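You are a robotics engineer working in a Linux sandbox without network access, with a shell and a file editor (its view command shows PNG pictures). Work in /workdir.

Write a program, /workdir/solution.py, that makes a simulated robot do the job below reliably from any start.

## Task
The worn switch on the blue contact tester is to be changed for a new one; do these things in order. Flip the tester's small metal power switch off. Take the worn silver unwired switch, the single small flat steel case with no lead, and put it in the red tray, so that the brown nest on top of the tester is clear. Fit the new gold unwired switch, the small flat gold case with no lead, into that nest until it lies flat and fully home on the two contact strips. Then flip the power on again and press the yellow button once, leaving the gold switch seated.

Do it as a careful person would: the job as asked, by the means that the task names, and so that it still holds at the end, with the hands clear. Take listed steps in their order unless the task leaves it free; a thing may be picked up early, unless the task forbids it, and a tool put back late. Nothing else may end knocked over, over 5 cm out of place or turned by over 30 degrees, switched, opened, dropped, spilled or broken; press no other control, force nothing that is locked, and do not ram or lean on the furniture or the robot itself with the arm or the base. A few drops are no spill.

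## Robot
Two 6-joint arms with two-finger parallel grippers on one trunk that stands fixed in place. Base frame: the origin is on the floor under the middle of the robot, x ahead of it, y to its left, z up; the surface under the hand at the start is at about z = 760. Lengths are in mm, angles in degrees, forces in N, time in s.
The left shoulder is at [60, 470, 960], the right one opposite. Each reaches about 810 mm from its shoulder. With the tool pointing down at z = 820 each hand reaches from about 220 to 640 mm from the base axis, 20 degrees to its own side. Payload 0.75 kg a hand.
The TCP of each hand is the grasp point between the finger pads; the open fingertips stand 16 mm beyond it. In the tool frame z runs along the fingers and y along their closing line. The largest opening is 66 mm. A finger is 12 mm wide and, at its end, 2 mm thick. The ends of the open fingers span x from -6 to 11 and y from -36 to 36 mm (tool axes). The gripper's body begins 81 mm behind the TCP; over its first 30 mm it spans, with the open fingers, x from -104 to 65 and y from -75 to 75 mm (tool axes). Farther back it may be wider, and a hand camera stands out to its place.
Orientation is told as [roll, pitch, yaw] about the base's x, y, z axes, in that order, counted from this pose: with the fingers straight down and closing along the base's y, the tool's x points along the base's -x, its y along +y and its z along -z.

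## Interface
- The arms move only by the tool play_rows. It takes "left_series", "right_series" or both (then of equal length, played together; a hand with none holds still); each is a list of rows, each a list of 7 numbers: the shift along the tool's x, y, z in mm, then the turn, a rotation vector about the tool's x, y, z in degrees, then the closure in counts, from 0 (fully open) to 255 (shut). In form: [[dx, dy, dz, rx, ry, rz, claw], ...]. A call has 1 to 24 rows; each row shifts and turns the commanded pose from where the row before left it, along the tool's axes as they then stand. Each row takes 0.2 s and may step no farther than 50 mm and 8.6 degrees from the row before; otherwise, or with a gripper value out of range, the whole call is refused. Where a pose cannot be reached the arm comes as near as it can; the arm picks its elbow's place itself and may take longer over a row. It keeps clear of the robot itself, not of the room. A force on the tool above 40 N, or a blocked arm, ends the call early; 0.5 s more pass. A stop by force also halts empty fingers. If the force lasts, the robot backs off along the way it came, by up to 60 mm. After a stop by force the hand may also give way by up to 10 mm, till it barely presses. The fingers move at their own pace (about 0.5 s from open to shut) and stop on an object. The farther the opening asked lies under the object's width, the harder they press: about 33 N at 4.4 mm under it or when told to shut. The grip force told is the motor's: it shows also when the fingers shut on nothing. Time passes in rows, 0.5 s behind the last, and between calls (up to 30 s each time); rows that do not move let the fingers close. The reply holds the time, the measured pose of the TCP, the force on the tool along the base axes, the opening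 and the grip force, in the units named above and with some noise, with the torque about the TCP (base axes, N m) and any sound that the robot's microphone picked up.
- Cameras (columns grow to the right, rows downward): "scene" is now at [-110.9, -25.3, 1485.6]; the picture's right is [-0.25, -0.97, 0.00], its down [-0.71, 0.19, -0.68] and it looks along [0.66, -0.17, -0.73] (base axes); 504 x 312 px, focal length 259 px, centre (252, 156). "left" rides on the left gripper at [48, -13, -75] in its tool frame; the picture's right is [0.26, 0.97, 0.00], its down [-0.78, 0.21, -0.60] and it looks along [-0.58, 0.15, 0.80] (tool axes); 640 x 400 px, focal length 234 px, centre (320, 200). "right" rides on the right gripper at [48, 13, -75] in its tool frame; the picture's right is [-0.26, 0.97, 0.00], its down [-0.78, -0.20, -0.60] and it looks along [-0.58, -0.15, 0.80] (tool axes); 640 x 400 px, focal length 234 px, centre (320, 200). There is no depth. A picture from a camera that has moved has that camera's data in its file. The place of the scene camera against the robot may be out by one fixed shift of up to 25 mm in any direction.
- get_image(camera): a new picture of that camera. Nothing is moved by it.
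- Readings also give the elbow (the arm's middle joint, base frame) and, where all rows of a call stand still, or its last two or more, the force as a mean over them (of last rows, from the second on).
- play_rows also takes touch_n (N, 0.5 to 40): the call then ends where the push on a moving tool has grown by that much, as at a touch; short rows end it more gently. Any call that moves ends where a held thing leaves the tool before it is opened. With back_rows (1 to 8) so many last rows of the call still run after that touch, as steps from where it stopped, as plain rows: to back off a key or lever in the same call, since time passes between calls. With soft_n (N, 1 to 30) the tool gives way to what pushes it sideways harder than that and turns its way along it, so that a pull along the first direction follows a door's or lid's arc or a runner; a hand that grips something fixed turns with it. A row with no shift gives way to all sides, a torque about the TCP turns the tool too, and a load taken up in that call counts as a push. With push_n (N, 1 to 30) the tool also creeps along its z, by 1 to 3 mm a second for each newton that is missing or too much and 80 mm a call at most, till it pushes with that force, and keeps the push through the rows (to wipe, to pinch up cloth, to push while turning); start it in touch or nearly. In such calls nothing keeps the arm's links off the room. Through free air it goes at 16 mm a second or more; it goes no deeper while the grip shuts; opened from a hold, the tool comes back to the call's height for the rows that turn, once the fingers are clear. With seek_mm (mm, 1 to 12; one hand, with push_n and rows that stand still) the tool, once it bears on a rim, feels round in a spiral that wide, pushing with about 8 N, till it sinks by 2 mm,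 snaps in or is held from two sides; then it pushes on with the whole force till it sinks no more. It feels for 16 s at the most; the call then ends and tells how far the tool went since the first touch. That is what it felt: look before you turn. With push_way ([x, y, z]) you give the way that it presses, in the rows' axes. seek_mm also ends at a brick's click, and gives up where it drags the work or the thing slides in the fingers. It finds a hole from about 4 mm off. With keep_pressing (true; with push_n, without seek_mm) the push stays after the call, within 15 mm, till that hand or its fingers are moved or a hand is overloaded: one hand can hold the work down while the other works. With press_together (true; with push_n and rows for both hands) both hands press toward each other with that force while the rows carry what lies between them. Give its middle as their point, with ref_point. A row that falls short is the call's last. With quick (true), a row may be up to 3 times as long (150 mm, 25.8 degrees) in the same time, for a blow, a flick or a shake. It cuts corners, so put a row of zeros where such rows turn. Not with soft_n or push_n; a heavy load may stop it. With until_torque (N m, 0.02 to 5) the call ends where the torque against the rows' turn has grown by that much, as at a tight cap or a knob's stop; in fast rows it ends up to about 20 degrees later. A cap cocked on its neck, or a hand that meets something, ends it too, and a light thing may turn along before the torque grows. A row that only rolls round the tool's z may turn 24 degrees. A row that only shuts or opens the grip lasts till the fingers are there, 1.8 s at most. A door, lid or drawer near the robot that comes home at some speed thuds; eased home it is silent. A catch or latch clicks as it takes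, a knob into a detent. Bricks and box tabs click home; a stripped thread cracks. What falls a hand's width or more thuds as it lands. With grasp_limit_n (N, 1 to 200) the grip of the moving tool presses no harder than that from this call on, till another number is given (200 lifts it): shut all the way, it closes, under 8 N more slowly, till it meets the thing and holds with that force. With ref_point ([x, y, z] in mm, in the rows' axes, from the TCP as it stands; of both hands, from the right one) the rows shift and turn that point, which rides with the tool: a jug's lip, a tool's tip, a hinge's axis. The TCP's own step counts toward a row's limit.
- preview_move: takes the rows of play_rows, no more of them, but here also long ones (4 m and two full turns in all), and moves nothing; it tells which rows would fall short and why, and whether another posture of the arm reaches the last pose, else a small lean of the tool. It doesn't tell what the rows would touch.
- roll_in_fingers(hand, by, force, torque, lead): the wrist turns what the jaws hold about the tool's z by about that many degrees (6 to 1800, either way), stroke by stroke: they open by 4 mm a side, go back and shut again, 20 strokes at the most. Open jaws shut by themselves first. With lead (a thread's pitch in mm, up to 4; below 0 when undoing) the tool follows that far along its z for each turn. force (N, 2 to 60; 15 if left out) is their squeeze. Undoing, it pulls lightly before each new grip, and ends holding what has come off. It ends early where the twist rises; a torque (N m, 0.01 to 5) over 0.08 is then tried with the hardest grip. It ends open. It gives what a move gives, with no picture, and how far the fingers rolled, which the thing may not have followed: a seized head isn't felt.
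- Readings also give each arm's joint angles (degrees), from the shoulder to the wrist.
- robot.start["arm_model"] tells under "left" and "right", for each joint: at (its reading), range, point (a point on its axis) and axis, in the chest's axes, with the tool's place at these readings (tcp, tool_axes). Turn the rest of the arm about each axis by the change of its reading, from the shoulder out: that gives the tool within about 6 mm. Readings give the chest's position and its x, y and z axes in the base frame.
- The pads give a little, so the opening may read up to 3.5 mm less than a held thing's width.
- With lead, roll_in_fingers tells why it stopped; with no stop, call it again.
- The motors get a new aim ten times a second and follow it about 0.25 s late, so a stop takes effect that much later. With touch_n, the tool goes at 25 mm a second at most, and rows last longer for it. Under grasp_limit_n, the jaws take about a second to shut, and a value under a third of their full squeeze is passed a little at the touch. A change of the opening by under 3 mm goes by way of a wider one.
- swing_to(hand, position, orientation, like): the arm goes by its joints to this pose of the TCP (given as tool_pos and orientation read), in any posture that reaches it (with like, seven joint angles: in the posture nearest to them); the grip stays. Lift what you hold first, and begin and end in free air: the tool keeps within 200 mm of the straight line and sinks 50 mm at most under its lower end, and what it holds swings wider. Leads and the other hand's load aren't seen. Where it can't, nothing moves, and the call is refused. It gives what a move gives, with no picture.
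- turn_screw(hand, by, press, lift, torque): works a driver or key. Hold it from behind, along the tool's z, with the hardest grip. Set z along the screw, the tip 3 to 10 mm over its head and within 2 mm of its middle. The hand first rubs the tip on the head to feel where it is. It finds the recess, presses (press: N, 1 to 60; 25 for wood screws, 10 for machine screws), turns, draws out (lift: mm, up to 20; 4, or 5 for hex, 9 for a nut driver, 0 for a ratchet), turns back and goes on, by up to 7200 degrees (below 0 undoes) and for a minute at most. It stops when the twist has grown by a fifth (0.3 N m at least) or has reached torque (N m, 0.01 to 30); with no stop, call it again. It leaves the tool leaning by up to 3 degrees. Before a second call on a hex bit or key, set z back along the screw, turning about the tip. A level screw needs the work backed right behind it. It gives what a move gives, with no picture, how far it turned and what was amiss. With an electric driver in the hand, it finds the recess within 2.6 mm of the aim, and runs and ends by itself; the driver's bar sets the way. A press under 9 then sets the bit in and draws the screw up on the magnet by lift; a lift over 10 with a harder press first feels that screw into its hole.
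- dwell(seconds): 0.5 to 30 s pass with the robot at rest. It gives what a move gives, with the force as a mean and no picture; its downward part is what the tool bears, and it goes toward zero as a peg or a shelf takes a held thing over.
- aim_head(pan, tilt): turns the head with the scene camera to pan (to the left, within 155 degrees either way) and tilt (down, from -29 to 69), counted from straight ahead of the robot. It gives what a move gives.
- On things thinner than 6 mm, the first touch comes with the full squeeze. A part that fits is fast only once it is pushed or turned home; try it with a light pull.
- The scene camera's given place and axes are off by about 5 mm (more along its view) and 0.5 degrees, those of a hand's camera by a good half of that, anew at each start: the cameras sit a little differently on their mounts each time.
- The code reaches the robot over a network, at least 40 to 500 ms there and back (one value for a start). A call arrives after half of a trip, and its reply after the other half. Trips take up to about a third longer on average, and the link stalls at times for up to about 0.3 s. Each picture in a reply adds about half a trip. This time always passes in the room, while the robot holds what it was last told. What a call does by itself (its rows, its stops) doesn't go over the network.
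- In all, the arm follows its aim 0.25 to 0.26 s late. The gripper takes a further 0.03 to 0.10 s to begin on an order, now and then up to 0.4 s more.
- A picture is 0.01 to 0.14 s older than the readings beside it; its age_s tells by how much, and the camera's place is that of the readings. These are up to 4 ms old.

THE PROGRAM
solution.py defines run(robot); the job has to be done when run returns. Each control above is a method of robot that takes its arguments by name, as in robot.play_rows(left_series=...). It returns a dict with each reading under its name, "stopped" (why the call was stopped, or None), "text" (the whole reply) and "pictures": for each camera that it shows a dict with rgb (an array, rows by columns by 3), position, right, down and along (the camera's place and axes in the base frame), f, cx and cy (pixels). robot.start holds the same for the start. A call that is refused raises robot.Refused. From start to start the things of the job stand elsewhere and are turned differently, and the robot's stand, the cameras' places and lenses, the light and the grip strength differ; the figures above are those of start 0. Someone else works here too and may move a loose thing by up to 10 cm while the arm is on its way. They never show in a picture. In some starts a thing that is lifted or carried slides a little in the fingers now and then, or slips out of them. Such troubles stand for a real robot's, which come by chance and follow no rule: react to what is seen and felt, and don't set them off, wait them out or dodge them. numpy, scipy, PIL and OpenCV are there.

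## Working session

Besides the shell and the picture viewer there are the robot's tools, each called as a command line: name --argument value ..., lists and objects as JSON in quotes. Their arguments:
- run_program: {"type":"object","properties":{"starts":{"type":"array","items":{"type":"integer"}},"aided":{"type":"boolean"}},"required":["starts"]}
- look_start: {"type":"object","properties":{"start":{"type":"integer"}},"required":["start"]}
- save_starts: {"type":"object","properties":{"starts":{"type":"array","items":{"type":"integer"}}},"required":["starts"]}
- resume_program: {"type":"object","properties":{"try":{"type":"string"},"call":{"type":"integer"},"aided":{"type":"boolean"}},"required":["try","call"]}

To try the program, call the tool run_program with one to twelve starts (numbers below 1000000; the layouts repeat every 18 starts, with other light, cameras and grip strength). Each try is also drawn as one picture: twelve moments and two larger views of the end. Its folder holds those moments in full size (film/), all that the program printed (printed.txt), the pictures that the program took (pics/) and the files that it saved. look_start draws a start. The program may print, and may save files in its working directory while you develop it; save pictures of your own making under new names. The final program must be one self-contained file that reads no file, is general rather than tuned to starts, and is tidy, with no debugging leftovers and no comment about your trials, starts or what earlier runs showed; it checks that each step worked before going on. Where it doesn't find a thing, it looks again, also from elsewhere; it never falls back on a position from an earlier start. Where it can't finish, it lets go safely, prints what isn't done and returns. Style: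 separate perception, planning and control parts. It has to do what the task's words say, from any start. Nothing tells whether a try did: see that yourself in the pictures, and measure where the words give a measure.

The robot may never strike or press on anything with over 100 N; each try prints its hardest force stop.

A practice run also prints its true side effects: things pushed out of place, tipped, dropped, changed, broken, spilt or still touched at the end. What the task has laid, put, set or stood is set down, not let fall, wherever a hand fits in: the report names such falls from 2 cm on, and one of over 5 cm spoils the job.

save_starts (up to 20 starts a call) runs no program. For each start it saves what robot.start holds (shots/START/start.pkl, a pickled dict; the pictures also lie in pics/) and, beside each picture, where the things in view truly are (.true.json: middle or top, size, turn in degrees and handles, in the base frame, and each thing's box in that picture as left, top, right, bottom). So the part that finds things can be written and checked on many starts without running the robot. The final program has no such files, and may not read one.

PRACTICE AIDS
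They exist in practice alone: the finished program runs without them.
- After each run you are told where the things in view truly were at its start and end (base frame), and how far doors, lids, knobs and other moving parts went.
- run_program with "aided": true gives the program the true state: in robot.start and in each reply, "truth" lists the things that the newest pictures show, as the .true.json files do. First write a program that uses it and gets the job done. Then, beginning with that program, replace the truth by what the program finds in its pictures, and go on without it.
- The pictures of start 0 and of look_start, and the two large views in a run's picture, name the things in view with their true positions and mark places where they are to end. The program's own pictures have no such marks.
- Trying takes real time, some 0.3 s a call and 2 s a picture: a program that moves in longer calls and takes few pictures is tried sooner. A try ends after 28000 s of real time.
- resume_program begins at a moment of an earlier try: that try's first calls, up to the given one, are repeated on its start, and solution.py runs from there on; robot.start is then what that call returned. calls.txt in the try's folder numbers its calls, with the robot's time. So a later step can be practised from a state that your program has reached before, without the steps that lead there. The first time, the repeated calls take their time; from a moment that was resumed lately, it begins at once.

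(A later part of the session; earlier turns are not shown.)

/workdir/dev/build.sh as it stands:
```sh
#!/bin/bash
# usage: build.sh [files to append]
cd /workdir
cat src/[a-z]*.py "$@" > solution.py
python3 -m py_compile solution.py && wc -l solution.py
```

run_program --starts '[2,4,8,15]' --aided true

```text
start 2: the program ran to its end; ended at 894 s after 512 calls; force stops 0; side effects: tray fail was pushed out of place; spare was dropped, not set down; unwired switch was let fall 10 cm into its place; picture: runs/051_start2/film.png
truly, at the start (base frame, mm): tester power switch middle [501.0, 7.0, 839.0], turned to 18.0 degrees (shut -18.0, open 18.0); unwired switch middle [500.0, 115.0, 836.0], turned -90.0 degrees; red parts tray top [320.0, -120.0, 763.0], turned -90.0 degrees; unwired switch middle [340.0, 100.0, 764.0], turned -90.0 degrees; tester nest top [500.0, 132.0, 830.0], turned -90.0 degrees; test button middle [497.0, 60.0, 827.0], slid to -0.0 (shut 0.0, open 4.0); parts tray middle [320.0, -120.0, 780.0], turned -90.0 degrees; heat dial middle [514.0, -231.0, 845.0], turned to 0.0 degrees (shut 0.0, open 180.0); wired switch middle [314.0, 449.0, 843.0], turned -47.0 degrees
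truly, at the end (base frame, mm): tester power switch middle [501.0, 7.0, 839.0], turned to 18.0 degrees (shut -18.0, open 18.0); unwired switch middle [436.0, -184.0, 773.0], turned 150.0 degrees; red parts tray top [395.0, -129.0, 763.0], turned -86.0 degrees; unwired switch middle [340.0, 100.0, 764.0], turned -90.0 degrees; tester nest top [500.0, 132.0, 830.0], turned -90.0 degrees; test button middle [497.0, 60.0, 827.0], slid to -0.0 (shut 0.0, open 4.0); wired switch middle [346.0, 544.0, 858.0], turned -72.0 degrees; wired switch middle [328.0, 596.0, 870.0], turned -100.0 degrees; white sleeve bunch middle [475.0, 458.0, 822.0], turned -87.0 degrees; wired switch middle [401.0, 566.0, 858.0], turned -91.0 degrees; switch bunch middle [464.0, 509.0, 821.0], turned -90.0 degrees; switch bunch middle [473.0, 430.0, 789.0], turned -90.0 degrees; cooling fan switch middle [510.0, -286.0, 852.0], turned to -18.0 degrees (shut -18.0, open 18.0); wired switch middle [386.0, 598.0, 857.0], turned -75.0 degrees; wired switch middle [310.0, 563.0, 789.0], turned -81.0 degrees; switch lead middle [454.0, 559.0, 841.0]
truly, parts that move: tester power switch turns from -18 (shut) to 18 (open) degrees: 18 at the start, 18 to 18 on the way, 18 at the end; test button slides from 0 (shut) to 4 (open) mm: -0 at the start, -0 to -0 on the way, -0 at the end; heat dial turns from 0 (shut) to 180 (open) degrees: 0 at the start, 0 to 0 on the way, 0 at the end; cooling fan switch turns from -18 (shut) to 18 (open) degrees: -18 at the start, -18 to -18 on the way, -18 at the end
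ok looks 14-34 tray[ 77. -33.  -1.] PRINT ( [-48. -39.   8.] y182 t0) inf DRAW ( [-47. -38.   8.] y182 t0) inf DRAW ( [-47. -37.   8.] y182 t0 edge) inf TOPPL DRAW ( [-36. -20.   8.] y183 t0) 445 LAY_I ( [-3.1  2.9  8. ] y179 t0)
ok looks 37-169 tray[-3. 27.  5.] PRINT ( [56.5 32.  13. ] y236 t90) 75 PRINT ( [57.5 31.  13. ] y233 t90) 208 DRAW ( [57. 34. 13.] y232 t90) 485 DRAW ( [58. 36. 13.] y233 t90) 241 PRINT ( [57. 36. 13.] y233 t90) 290 PRINT ( [57. 36. 13.] y233 t90) 322 PRINT ( [57.7 37.1 13. ] y236 t90) 492 PRINT

start 4: the program ran to its end; ended at 505 s after 345 calls; force stops 0; side effects: spare was dropped, not set down; unwired switch was let fall 10 cm into its place; picture: runs/051_start4/film.png
truly, at the start (base frame, mm): unwired switch middle [562.0, 239.0, 836.0], turned -125.0 degrees; red parts tray top [418.0, 73.0, 763.0], turned 126.0 degrees; unwired switch middle [322.0, 285.0, 764.0], turned 101.0 degrees; tester nest top [550.0, 232.0, 830.0], turned -90.0 degrees; test button middle [547.0, 160.0, 827.0], slid to -0.0 (shut 0.0, open 4.0); parts tray middle [418.0, 73.0, 780.0], turned 126.0 degrees; heat dial middle [564.0, -131.0, 845.0], turned to 0.0 degrees (shut 0.0, open 180.0); cooling fan switch middle [560.0, -186.0, 852.0], turned to -18.0 degrees (shut -18.0, open 18.0); wired switch middle [364.0, 549.0, 843.0], turned -47.0 degrees
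truly, at the end (base frame, mm): tester power switch middle [551.0, 107.0, 839.0], turned to 18.0 degrees (shut -18.0, open 18.0); unwired switch middle [429.0, 75.0, 768.0], turned -35.0 degrees; red parts tray top [429.0, 72.0, 763.0], turned 120.0 degrees; unwired switch middle [322.0, 285.0, 764.0], turned 101.0 degrees; tester nest top [550.0, 232.0, 830.0], turned -90.0 degrees; test button middle [547.0, 160.0, 827.0], slid to -0.0 (shut 0.0, open 4.0); wired switch middle [364.0, 549.0, 843.0], turned -47.0 degrees; wired switch middle [396.0, 644.0, 858.0], turned -72.0 degrees; steel case middle [317.0, 581.0, 764.0], turned -110.0 degrees; white sleeve bunch middle [525.0, 558.0, 822.0], turned -87.0 degrees; switch bunch middle [523.0, 530.0, 789.0], turned -90.0 degrees; switch bunch middle [513.0, 609.0, 821.0], turned -90.0 degrees; wired switch middle [378.0, 696.0, 870.0], turned -100.0 degrees; wired switch middle [451.0, 666.0, 858.0], turned -91.0 degrees; switch bunch middle [586.0, 482.0, 805.0], turned -90.0 degrees; cooling fan switch middle [560.0, -186.0, 852.0], turned to -18.0 degrees (shut -18.0, open 18.0)
truly, parts that move: test button slides from 0 (shut) to 4 (open) mm: -0 at the start, -0 to -0 on the way, -0 at the end; heat dial turns from 0 (shut) to 180 (open) degrees: 0 at the start, 0 to 0 on the way, 0 at the end; cooling fan switch turns from -18 (shut) to 18 (open) degrees: -18 at the start, -18 to -18 on the way, -18 at the end; tester power switch turns from -18 (shut) to 18 (open) degrees: 18 at the start, 18 to 18 on the way, 18 at the end
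ok looks 13-29 tray[ 2.  7. -4.] PRINT ( [-54.2  30.6   8. ] y-297 t0) inf DRAW ( [-51.2  29.7   8. ] y-299 t0) inf DRAW ( [-49.8  26.3   8. ] y-297 t0) 589 DRAW ( [-44.9  18.7   8. ] y-294 t0) 450 LAY_I ( [-5.5 -1.3  8. ] y-247 t0)
ok looks 34-45 tray[ 1. -1.  0.] PRINT ( [20.4 -3.3  8. ] y-127 t180) 25 LAY_I ( [ 3.1 -0.7  8. ] y-67 t180)
ok looks 48-65 tray[ 4. -1. -1.] PRINT ( [25.4 40.7  8. ] y19 t180) 373 DRAW ( [24.2 17.   8. ] y18 t180) 338 DRAW LAY_A ( ) 8 LAY_I ( [0.5 0.9 8. ] y-246 t180)
ok looks 68-76 tray[ 3. -5. -1.] PRINT ( [-14.9  20.2   8. ] y-87 t180) 22 LAY_I ( [ 2.6 -1.5  8. ] y-155 t180)

start 8: the program ran to its end; ended at 285 s after 178 calls; force stops 0; side effects: spare was dropped, not set down; unwired switch was let fall 10 cm into its place; picture: runs/051_start8/film.png
truly, at the start (base frame, mm): tester power switch middle [551.0, -43.0, 839.0], turned to 18.0 degrees (shut -18.0, open 18.0); unwired switch middle [554.0, 70.0, 836.0], turned -45.0 degrees; red parts tray top [418.0, -228.0, 763.0], turned 160.0 degrees; unwired switch middle [369.0, -80.0, 764.0], turned 137.0 degrees; tester nest top [550.0, 82.0, 830.0], turned -90.0 degrees; test button middle [547.0, 10.0, 827.0], slid to -0.0 (shut 0.0, open 4.0); parts tray middle [418.0, -228.0, 780.0], turned 160.0 degrees; wired switch middle [364.0, 399.0, 843.0], turned -47.0 degrees; heat dial middle [564.0, -281.0, 845.0], turned to 0.0 degrees (shut 0.0, open 180.0)
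truly, at the end (base frame, mm): unwired switch middle [382.0, -171.0, 776.0], turned 88.0 degrees; red parts tray top [419.0, -226.0, 763.0], turned 160.0 degrees; unwired switch middle [369.0, -80.0, 764.0], turned 137.0 degrees; tester nest top [550.0, 82.0, 830.0], turned -90.0 degrees; test button middle [547.0, 10.0, 827.0], slid to -0.0 (shut 0.0, open 4.0); wired switch middle [364.0, 399.0, 843.0], turned -47.0 degrees; wired switch middle [396.0, 494.0, 858.0], turned -72.0 degrees; wired switch middle [378.0, 546.0, 870.0], turned -100.0 degrees; wired switch middle [381.0, 538.0, 862.0], turned -76.0 degrees; wired switch middle [451.0, 516.0, 858.0], turned -91.0 degrees; steel case middle [317.0, 431.0, 764.0], turned -110.0 degrees; wired switch middle [436.0, 548.0, 857.0], turned -75.0 degrees; wired switch middle [360.0, 513.0, 789.0], turned -81.0 degrees; white sleeve bunch middle [525.0, 408.0, 822.0], turned -87.0 degrees; switch bunch middle [513.0, 459.0, 821.0], turned -90.0 degrees; steel case middle [333.0, 513.0, 764.0], turned -106.0 degrees
truly, parts that move: tester power switch turns from -18 (shut) to 18 (open) degrees: 18 at the start, 18 to 18 on the way, 18 at the end; test button slides from 0 (shut) to 4 (open) mm: -0 at the start, -0 to -0 on the way, -0 at the end; heat dial turns from 0 (shut) to 180 (open) degrees: 0 at the start, 0 to 0 on the way, 0 at the end; cooling fan switch turns from -18 (shut) to 18 (open) degrees: -18 at the start, -18 to -18 on the way, -18 at the end
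ok looks 19-27 tray[1. 2. 0.] PRINT ( [-16.5 -10.3   8. ] y-129 t0) 12 LAY_I ( [-0.5 -4.4  8. ] y-133 t0)
TROUBLE the silver switch was not found looks 30-46 tray[0. 0. 0.] PRINT

start 15: the program ran to its end; ended at 577 s after 306 calls; force stops 0; side effects: tray fail was pushed out of place; spare was dropped, not set down; unwired switch was let fall 10 cm into its place; picture: runs/051_start15/film.png
truly, at the start (base frame, mm): unwired switch middle [550.0, 65.0, 836.0], turned -90.0 degrees; red parts tray top [370.0, -170.0, 763.0], turned -90.0 degrees; unwired switch middle [390.0, 50.0, 764.0], turned -90.0 degrees; tester nest top [550.0, 82.0, 830.0], turned -90.0 degrees; test button middle [547.0, 10.0, 827.0], slid to -0.0 (shut 0.0, open 4.0); wired switch middle [364.0, 399.0, 843.0], turned -47.0 degrees; parts tray middle [370.0, -170.0, 780.0], turned -90.0 degrees; wired switch middle [377.0, 450.0, 805.0], turned -159.0 degrees; switch bunch middle [523.0, 380.0, 789.0], turned -90.0 degrees; steel case middle [317.0, 431.0, 764.0], turned -110.0 degrees
truly, at the end (base frame, mm): tester power switch middle [551.0, -43.0, 839.0], turned to 18.0 degrees (shut -18.0, open 18.0); unwired switch middle [397.0, -76.0, 768.0], turned 30.0 degrees; red parts tray top [418.0, -29.0, 763.0], turned -89.0 degrees; unwired switch middle [391.0, 58.0, 764.0], turned -89.0 degrees; tester nest top [550.0, 82.0, 830.0], turned -90.0 degrees; test button middle [547.0, 10.0, 827.0], slid to -0.0 (shut 0.0, open 4.0); wired switch middle [364.0, 399.0, 843.0], turned -47.0 degrees; wired switch middle [396.0, 494.0, 858.0], turned -72.0 degrees; wired switch middle [378.0, 546.0, 870.0], turned -100.0 degrees; steel case middle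 [317.0, 431.0, 764.0], turned -110.0 degrees; wired switch middle [451.0, 516.0, 858.0], turned -91.0 degrees; wired switch middle [360.0, 513.0, 789.0], turned -81.0 degrees; wired switch middle [436.0, 548.0, 857.0], turned -75.0 degrees; cooling fan switch middle [560.0, -336.0, 852.0], turned to -18.0 degrees (shut -18.0, open 18.0); white sleeve bunch middle [525.0, 408.0, 822.0], turned -87.0 degrees; switch bunch middle [514.0, 459.0, 821.0], turned -90.0 degrees
truly, parts that move: test button slides from 0 (shut) to 4 (open) mm: -0 at the start, -0 to -0 on the way, -0 at the end; heat dial turns from 0 (shut) to 180 (open) degrees: 0 at the start, 0 to 0 on the way, 0 at the end; tester power switch turns from -18 (shut) to 18 (open) degrees: 18 at the start, 18 to 18 on the way, 18 at the end; cooling fan switch turns from -18 (shut) to 18 (open) degrees: -18 at the start, -18 to -18 on the way, -18 at the end
ok looks 21-35 tray[-24.  33.   0.] PRINT ( [44. 35.  8.] y44 t0) 624 DRAW ( [43. 34.  8.] y43 t0) 624 DRAW ( [39. 31.  8.] y43 t0) 520 DRAW ( [37. 30.  8.] y43 t0) 491 LAY_I ( [ 2. -0.  8.] y121 t0)
ok looks 38-67 tray[ 71. 107.   1.] PRINT ( [ 44. -19.   8.] y129 t0) inf DRAW ( [ 43. -18.   8.] y129 t0) inf DRAW ( [ 42. -18.   8.] y129 t0) inf DRAW ( [ 40.7 -17.7   8. ] y128 t0) 800 PRINT ( [ 48.6 -22.9   8. ] y119 t0) inf DRAW ( [ 47.6 -21.8   8. ] y119 t0) inf DRAW ( [ 46.6 -21.8   8. ] y119 t0 [-87.5 -25.5   4. ] y0 t0) 971 PRINT
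```

```bash
cd /workdir; cat runs/035_start66/printed.txt; grep -E "PRINT|FOUND|TOPPLE|LAY|PICK|SOUND" runs/035_start66/trace.txt | head -30; echo ------; grep -n -E "DROP|SEEN|DRAW|PLAN|PRINT|touch|TOPPLE" runs/051_start2/trace.txt | cut -c1-190 | sed -n 1,90p
```

```text
PRINT done: find the tester
  SOUND [('heard', 'click')]
PRINT done: switch the power off
FOUND [  0.4 -16.9   0. ] y90.9 t0.0 q1.89 silver
PICK
LAY_IN_TRAY
FOUND [-182.5 -232.2  -69. ] y-0.3 t0.0 q2.07 silver
PRINT done: put the silver switch in the red tray
FOUND [-159.8  -33.1  -72. ] y89.8 t0.0 q2.18 gold
PICK
FOUND [ 2.5 -1.1 -2. ] y89.6 t0.0 q2.17 gold
PICK
FOUND [-1.2  1.  -2. ] y90.1 t0.0 q2.04 gold
PRINT done: seat the gold switch in the nest
  SOUND [('heard', 'click')]
PRINT done: switch the power on
  SOUND [('heard', 'click')]
PRINT done: press the yellow button
------
30:SEEN [ 244.7 -180.5   72. ] 3 silver TRUE 
31:PLAN 57 ('left', 3, 8, 'skew', 0) None direct
56:  touch 0.0
70:SEEN [25.1 -3.6  3. ] 83 silver TRUE [-27.   2.   8.] y268 t0
83:SEEN [-25.4   1.4   3. ] -89 silver TRUE [-27.   2.   8.] y268 t0
84:PLAN 25 ('right', 91, 0, 'skew', 0) None direct
107:  touch 0.27934194919487254
117:DROP [-51.1 -39.2   0. ] 0.7566532244311153
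118:PRINT silver switch: dropped; looking again
141:SEEN [46.3 44.3  3. ] 4 silver TRUE [-48. -39.   8.] y182 t0
144:PLAN inf None None direct
145:DRAW
146:PLANDRAW 54 ('right', 0, 0, array([-215.3, -207.6,  -61. ])) [ 34.3 -21.3   0. ]
151:  touch 0.1981608580114198
176:SEEN [45.6 41.8  3. ] 4 silver TRUE [-47. -38.   8.] y182 t0
179:PLAN inf None None direct
180:DRAW
181:PLANDRAW 54 ('right', 0, 0, array([-181.5, -225.5,  -61. ])) [ 33.8 -20.6   0. ]
186:  touch 0.6967114445631069
217:SEEN [46.7 43.2  3. ] 3 on edge TRUE [-47. -37.   8.] y182 t0
220:PLAN inf None None direct
221:TOPPLE
222:PLANTOPPLE inf None [-157.6 -236.8  -69. ] y90.3 t0.0
223:DRAW
224:PLANDRAW 53 ('right', 0, 0, array([-157.6, -236.8,  -50. ])) [ 33.2 -21.7   0. ]
230:  touch None
251:SEEN [32.7 27.6  3. ] 5 silver TRUE [-36. -20.   8.] y183 t0
254:PLAN 445 ('right', 5, 8, 'skew', 0) None direct
264:  touch 0.008605505985656237
278:  touch 0.0
294:SEEN [ 0.5 -0.1  3. ] 0 silver TRUE [-3.1  2.9  8. ] y179 t0
297:RESULT ok looks 14-34 tray[ 77. -33.  -1.] PRINT ( [-48. -39.   8.] y182 t0) inf DRAW ( [-47. -38.   8.] y182 t0) inf DRAW ( [-47. -37.   8.] y182 t0 edge) inf TOPPL DRAW ( [-36. -20.   
310:SEEN [ 2.5 -2.2  3. ] -1 silver TRUE [-3.1  2.9  8. ] y179 t0
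311:PLAN 6 ('right', -1, 0, 'skew', 0) None direct
321:  touch 0.39486709564630473
334:DROP [-54.8 -38.5   0. ] 0.7761639214347199
335:PRINT silver switch: dropped; looking again
416:SEEN [-12.7  57.6   3. ] 27 silver TRUE [56.5 32.  13. ] y236 t90
419:PLAN 75 ('right', 117, 0, 'skew', 0) None direct
428:  touch 0.0
433:PRINT silver switch: the fingers did not close on the case; looking again
535:SEEN [-1.1 55.4  3. ] -17 silver TRUE [57.5 31.  13. ] y233 t90
538:PLAN 208 ('right', 58, 8, 'skew', -15) [-180.  -115.3  -72. ] handover
539:DRAW
540:PLANDRAW 53 ('right', 0, 0, array([-150.8, -278.1,  -61. ])) [45.4 -0.   0. ]
546:  touch 0.0
650:SEEN [-23.8 -56.8   3. ] -15 silver TRUE [57. 34. 13.] y232 t90
653:PLAN 485 ('right', 120, 0, 'skew', 45) [-209.9 -114.   -72. ] handover
654:DRAW
655:PLANDRAW 53 ('right', 0, 0, array([-149.2, -252. ,  -61. ])) [44.8 -0.   0. ]
661:  touch 0.09975309928324805
771:SEEN [ -7.5 -51.    3. ] -4 silver TRUE [58. 36. 13.] y233 t90
774:PLAN 241 ('right', 101, 8, 'skew', 15) [-180.  -115.3  -72. ] handover
784:  touch 0.0005805063733532734
790:PRINT silver switch: the fingers did not close on the case; looking again
902:SEEN [-29.4 -54.2   3. ] 2 silver TRUE [57. 36. 13.] y233 t90
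905:PLAN 290 ('right', 107, 16, 'skew', 15) [-209.3  -99.1  -72. ] handover
915:  touch 0.002573982397962027
920:PRINT silver switch: the fingers did not close on the case; looking again
1024:SEEN [-30.8  57.9   3. ] -75 silver TRUE [57. 36. 13.] y233 t90
1027:PLAN 322 ('right', 120, 0, 'skew', 15) [-209.3  -99.1  -72. ] handover
1037:  touch 0.07871944653265928
1042:PRINT silver switch: the fingers did not close on the case; looking again
1152:SEEN [33.9 54.1  3. ] -1 silver TRUE [57.7 37.1 13. ] y236 t90
1155:PLAN 492 ('right', 125, 0, 'skew', 30) [-209.3  -99.1  -72. ] handover
1156:PRINT silver switch: it fell into place and could not be set down anew
1157:RESULT ok looks 37-169 tray[-3. 27.  5.] PRINT ( [56.5 32.  13. ] y236 t90) 75 PRINT ( [57.5 31.  13. ] y233 t90) 208 DRAW ( [57. 34. 13.] y232 t90) 485 DRAW ( [58. 36. 13.] y233 t90) 2
```

```bash
cd /workdir; grep -n -E "DROP|SEEN|odd|true|cases|PRINT|NOVEL" runs/051_start8/trace.txt | cut -c1-190 | sed -n 25,70p
```

```text
137:  odd [-132.7 -309.3  -62. ] y110.9 t0.0
139:SEEN [3.5 1.7 3. ] -41 silver TRUE [0.9 0.3 8. ] y-223 t0
145:  cases 763 | [-131.5 -308.1  -69. ] y116.9 t0.0 q2.18 silver 
148:  cases 763 | [-130.8 -308.2  -69. ] y116.6 t0.0 q2.09 silver 
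160:DROP [-55.8   6.    0. ] 0.7319729713775208
161:PRINT silver switch: dropped; looking again
170:  true [-16.5 -10.3   8. ] y-129 t0 tray [ 419. -227.  160.]
172:  cases 763 | [-112.6 -303.2  -69. ] y29.9 t0.0 q2.03 silver  | [ -60.4 -352.6  -69. ] y70.2 t0.0 q1.70 None 
173:  odd [-113.2 -302.8  -62. ] y-139.2 t0.0
177:  true [-16.5 -10.3   8. ] y-129 t0 tray [ 419. -227.  160.]
179:  cases 760 | [-112.6 -303.   -72. ] y31.2 t0.0 q2.07 silver  | [  79.  -302.5  -72. ] y0.3 t0.0 q1.50 silver crowded
181:SEEN [-14.5 -10.8   3. ] 52 silver TRUE [-16.5 -10.3   8. ] y-129 t0
189:  cases 763 | [-112.8 -304.6  -69. ] y30.8 t0.0 q1.85 silver 
192:  cases 763 | [-112.6 -304.6  -69. ] y30.6 t0.0 q1.93 silver 
216:  true [-0.5 -4.4  8. ] y-133 t0 tray [ 419. -226.  160.]
218:  cases 763 | [-129.5 -302.2  -69. ] y26.9 t0.0 q1.90 silver  | [-202.6 -344.3  -69. ] y159.8 t0.0 q1.47 None 
219:  odd [-130.1 -301.4  -62. ] y-143.1 t0.0
221:SEEN [-0.1 -5.9  3. ] 48 silver TRUE [-0.5 -4.4  8. ] y-133 t0
224:RESULT ok looks 19-27 tray[1. 2. 0.] PRINT ( [-16.5 -10.3   8. ] y-129 t0) 12 LAY_I ( [-0.5 -4.4  8. ] y-133 t0)
230:  true [-0.5 -4.4  8. ] y-133 t0 tray [ 419. -226.  160.]
232:  cases 763 | [-129.7 -302.   -69. ] y26.9 t0.0 q1.94 silver 
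233:  odd [-130.5 -300.9  -62. ] y-144.0 t0.0
235:SEEN [ 0.5 -6.6  3. ] 48 silver TRUE [-0.5 -4.4  8. ] y-133 t0
241:  cases 763 | [-126.6 -301.   -69. ] y26.6 t0.0 q1.70 silver 
244:  cases 763 | [-126.4 -301.3  -69. ] y26.2 t0.0 q1.73 silver 
258:DROP [ 53.3 -37.6   0. ] 0.5855539708612519
259:PRINT silver switch: dropped; looking again
268:  true [ 53.6 -39.   16. ] y-72 t90 tray [ 419. -226.  160.]
270:  cases 763 | [-181.8 -162.6  -69. ] y136.0 t0.0 q1.90 gold  | [-159.3 -247.7  -69. ] y159.7 t0.0 q1.68 None 
271:  cases 832 | [-129.6 -315.5    0. ] y159.2 t0.0 q1.57 None 
272:  cases 823 | [-119.5 -325.    -9.2] y159.4 t0.0 q1.57 None crowded | [-102.6 -278.1   -9.2] y162.3 t0.0 q1.54 None crowded
276:  true [ 53.6 -39.   16. ] y-72 t90 tray [ 419. -226.  160.]
278:  cases 763 | [-180.5 -162.5  -69. ] y136.1 t0.0 q1.88 gold  | [-205.3 -345.3  -69. ] y69.8 t0.0 q1.50 None 
279:  cases 832 | [   8.1 -299.7    0. ] y87.2 t0.0 q1.76 silver  | [   5.6 -250.5    0. ] y178.0 t0.0 q1.63 glare 
280:  cases 823 | [  22.2 -253.8   -9.2] y89.0 t0.0 q1.81 glare  | [ -87.8 -276.6   -9.2] y68.3 t0.0 q1.59 None 
284:  true [ 53.6 -39.   16. ] y-72 t90 tray [ 419. -226.  160.]
286:  cases 760 | [-182.2 -161.6  -72. ] y135.8 t0.0 q1.75 gold 
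287:  odd [-187.  -164.5  -62. ] y55.2 t0.0
289:NOVELTIES []
293:  true [ 53.6 -39.   16. ] y-72 t90 tray [ 419. -226.  160.]
294:  cases 760 | [-181.4 -158.8  -72. ] y136.1 t0.0 q2.03 gold 
295:  odd [-185.3 -154.4  -62. ] y138.9 t0.0
300:  true [ 53.6 -39.   16. ] y-72 t90 tray [ 419. -226.  160.]
305:  true [ 53.6 -39.   16. ] y-72 t90 tray [ 419. -226.  160.]
307:  cases 760 | [ -14.7 -201.1  -72. ] y0.2 t0.0 q1.61 silver 
308:  cases 832 | [   7.6 -297.2    0. ] y89.2 t0.0 q1.99 silver  | [   8.1 -253.3    0. ] y89.8 t0.0 q1.96 glare 
```

```bash
cd /workdir; rm -rf src_try_051; cp -r src src_try_051; cp src_bak_050/*.py src/; dev/build.sh; cmp solution.py solution_049_plain.py && cmp solution.py runs/050_start128/solution.py && echo identical; python3 dev/lint.py; for s in 100 104 106 110 111 112 113 127 129 132 133 134; do ls -d runs/*_start$s 2>/dev/null; done
```

```text
1877 solution.py
identical
```

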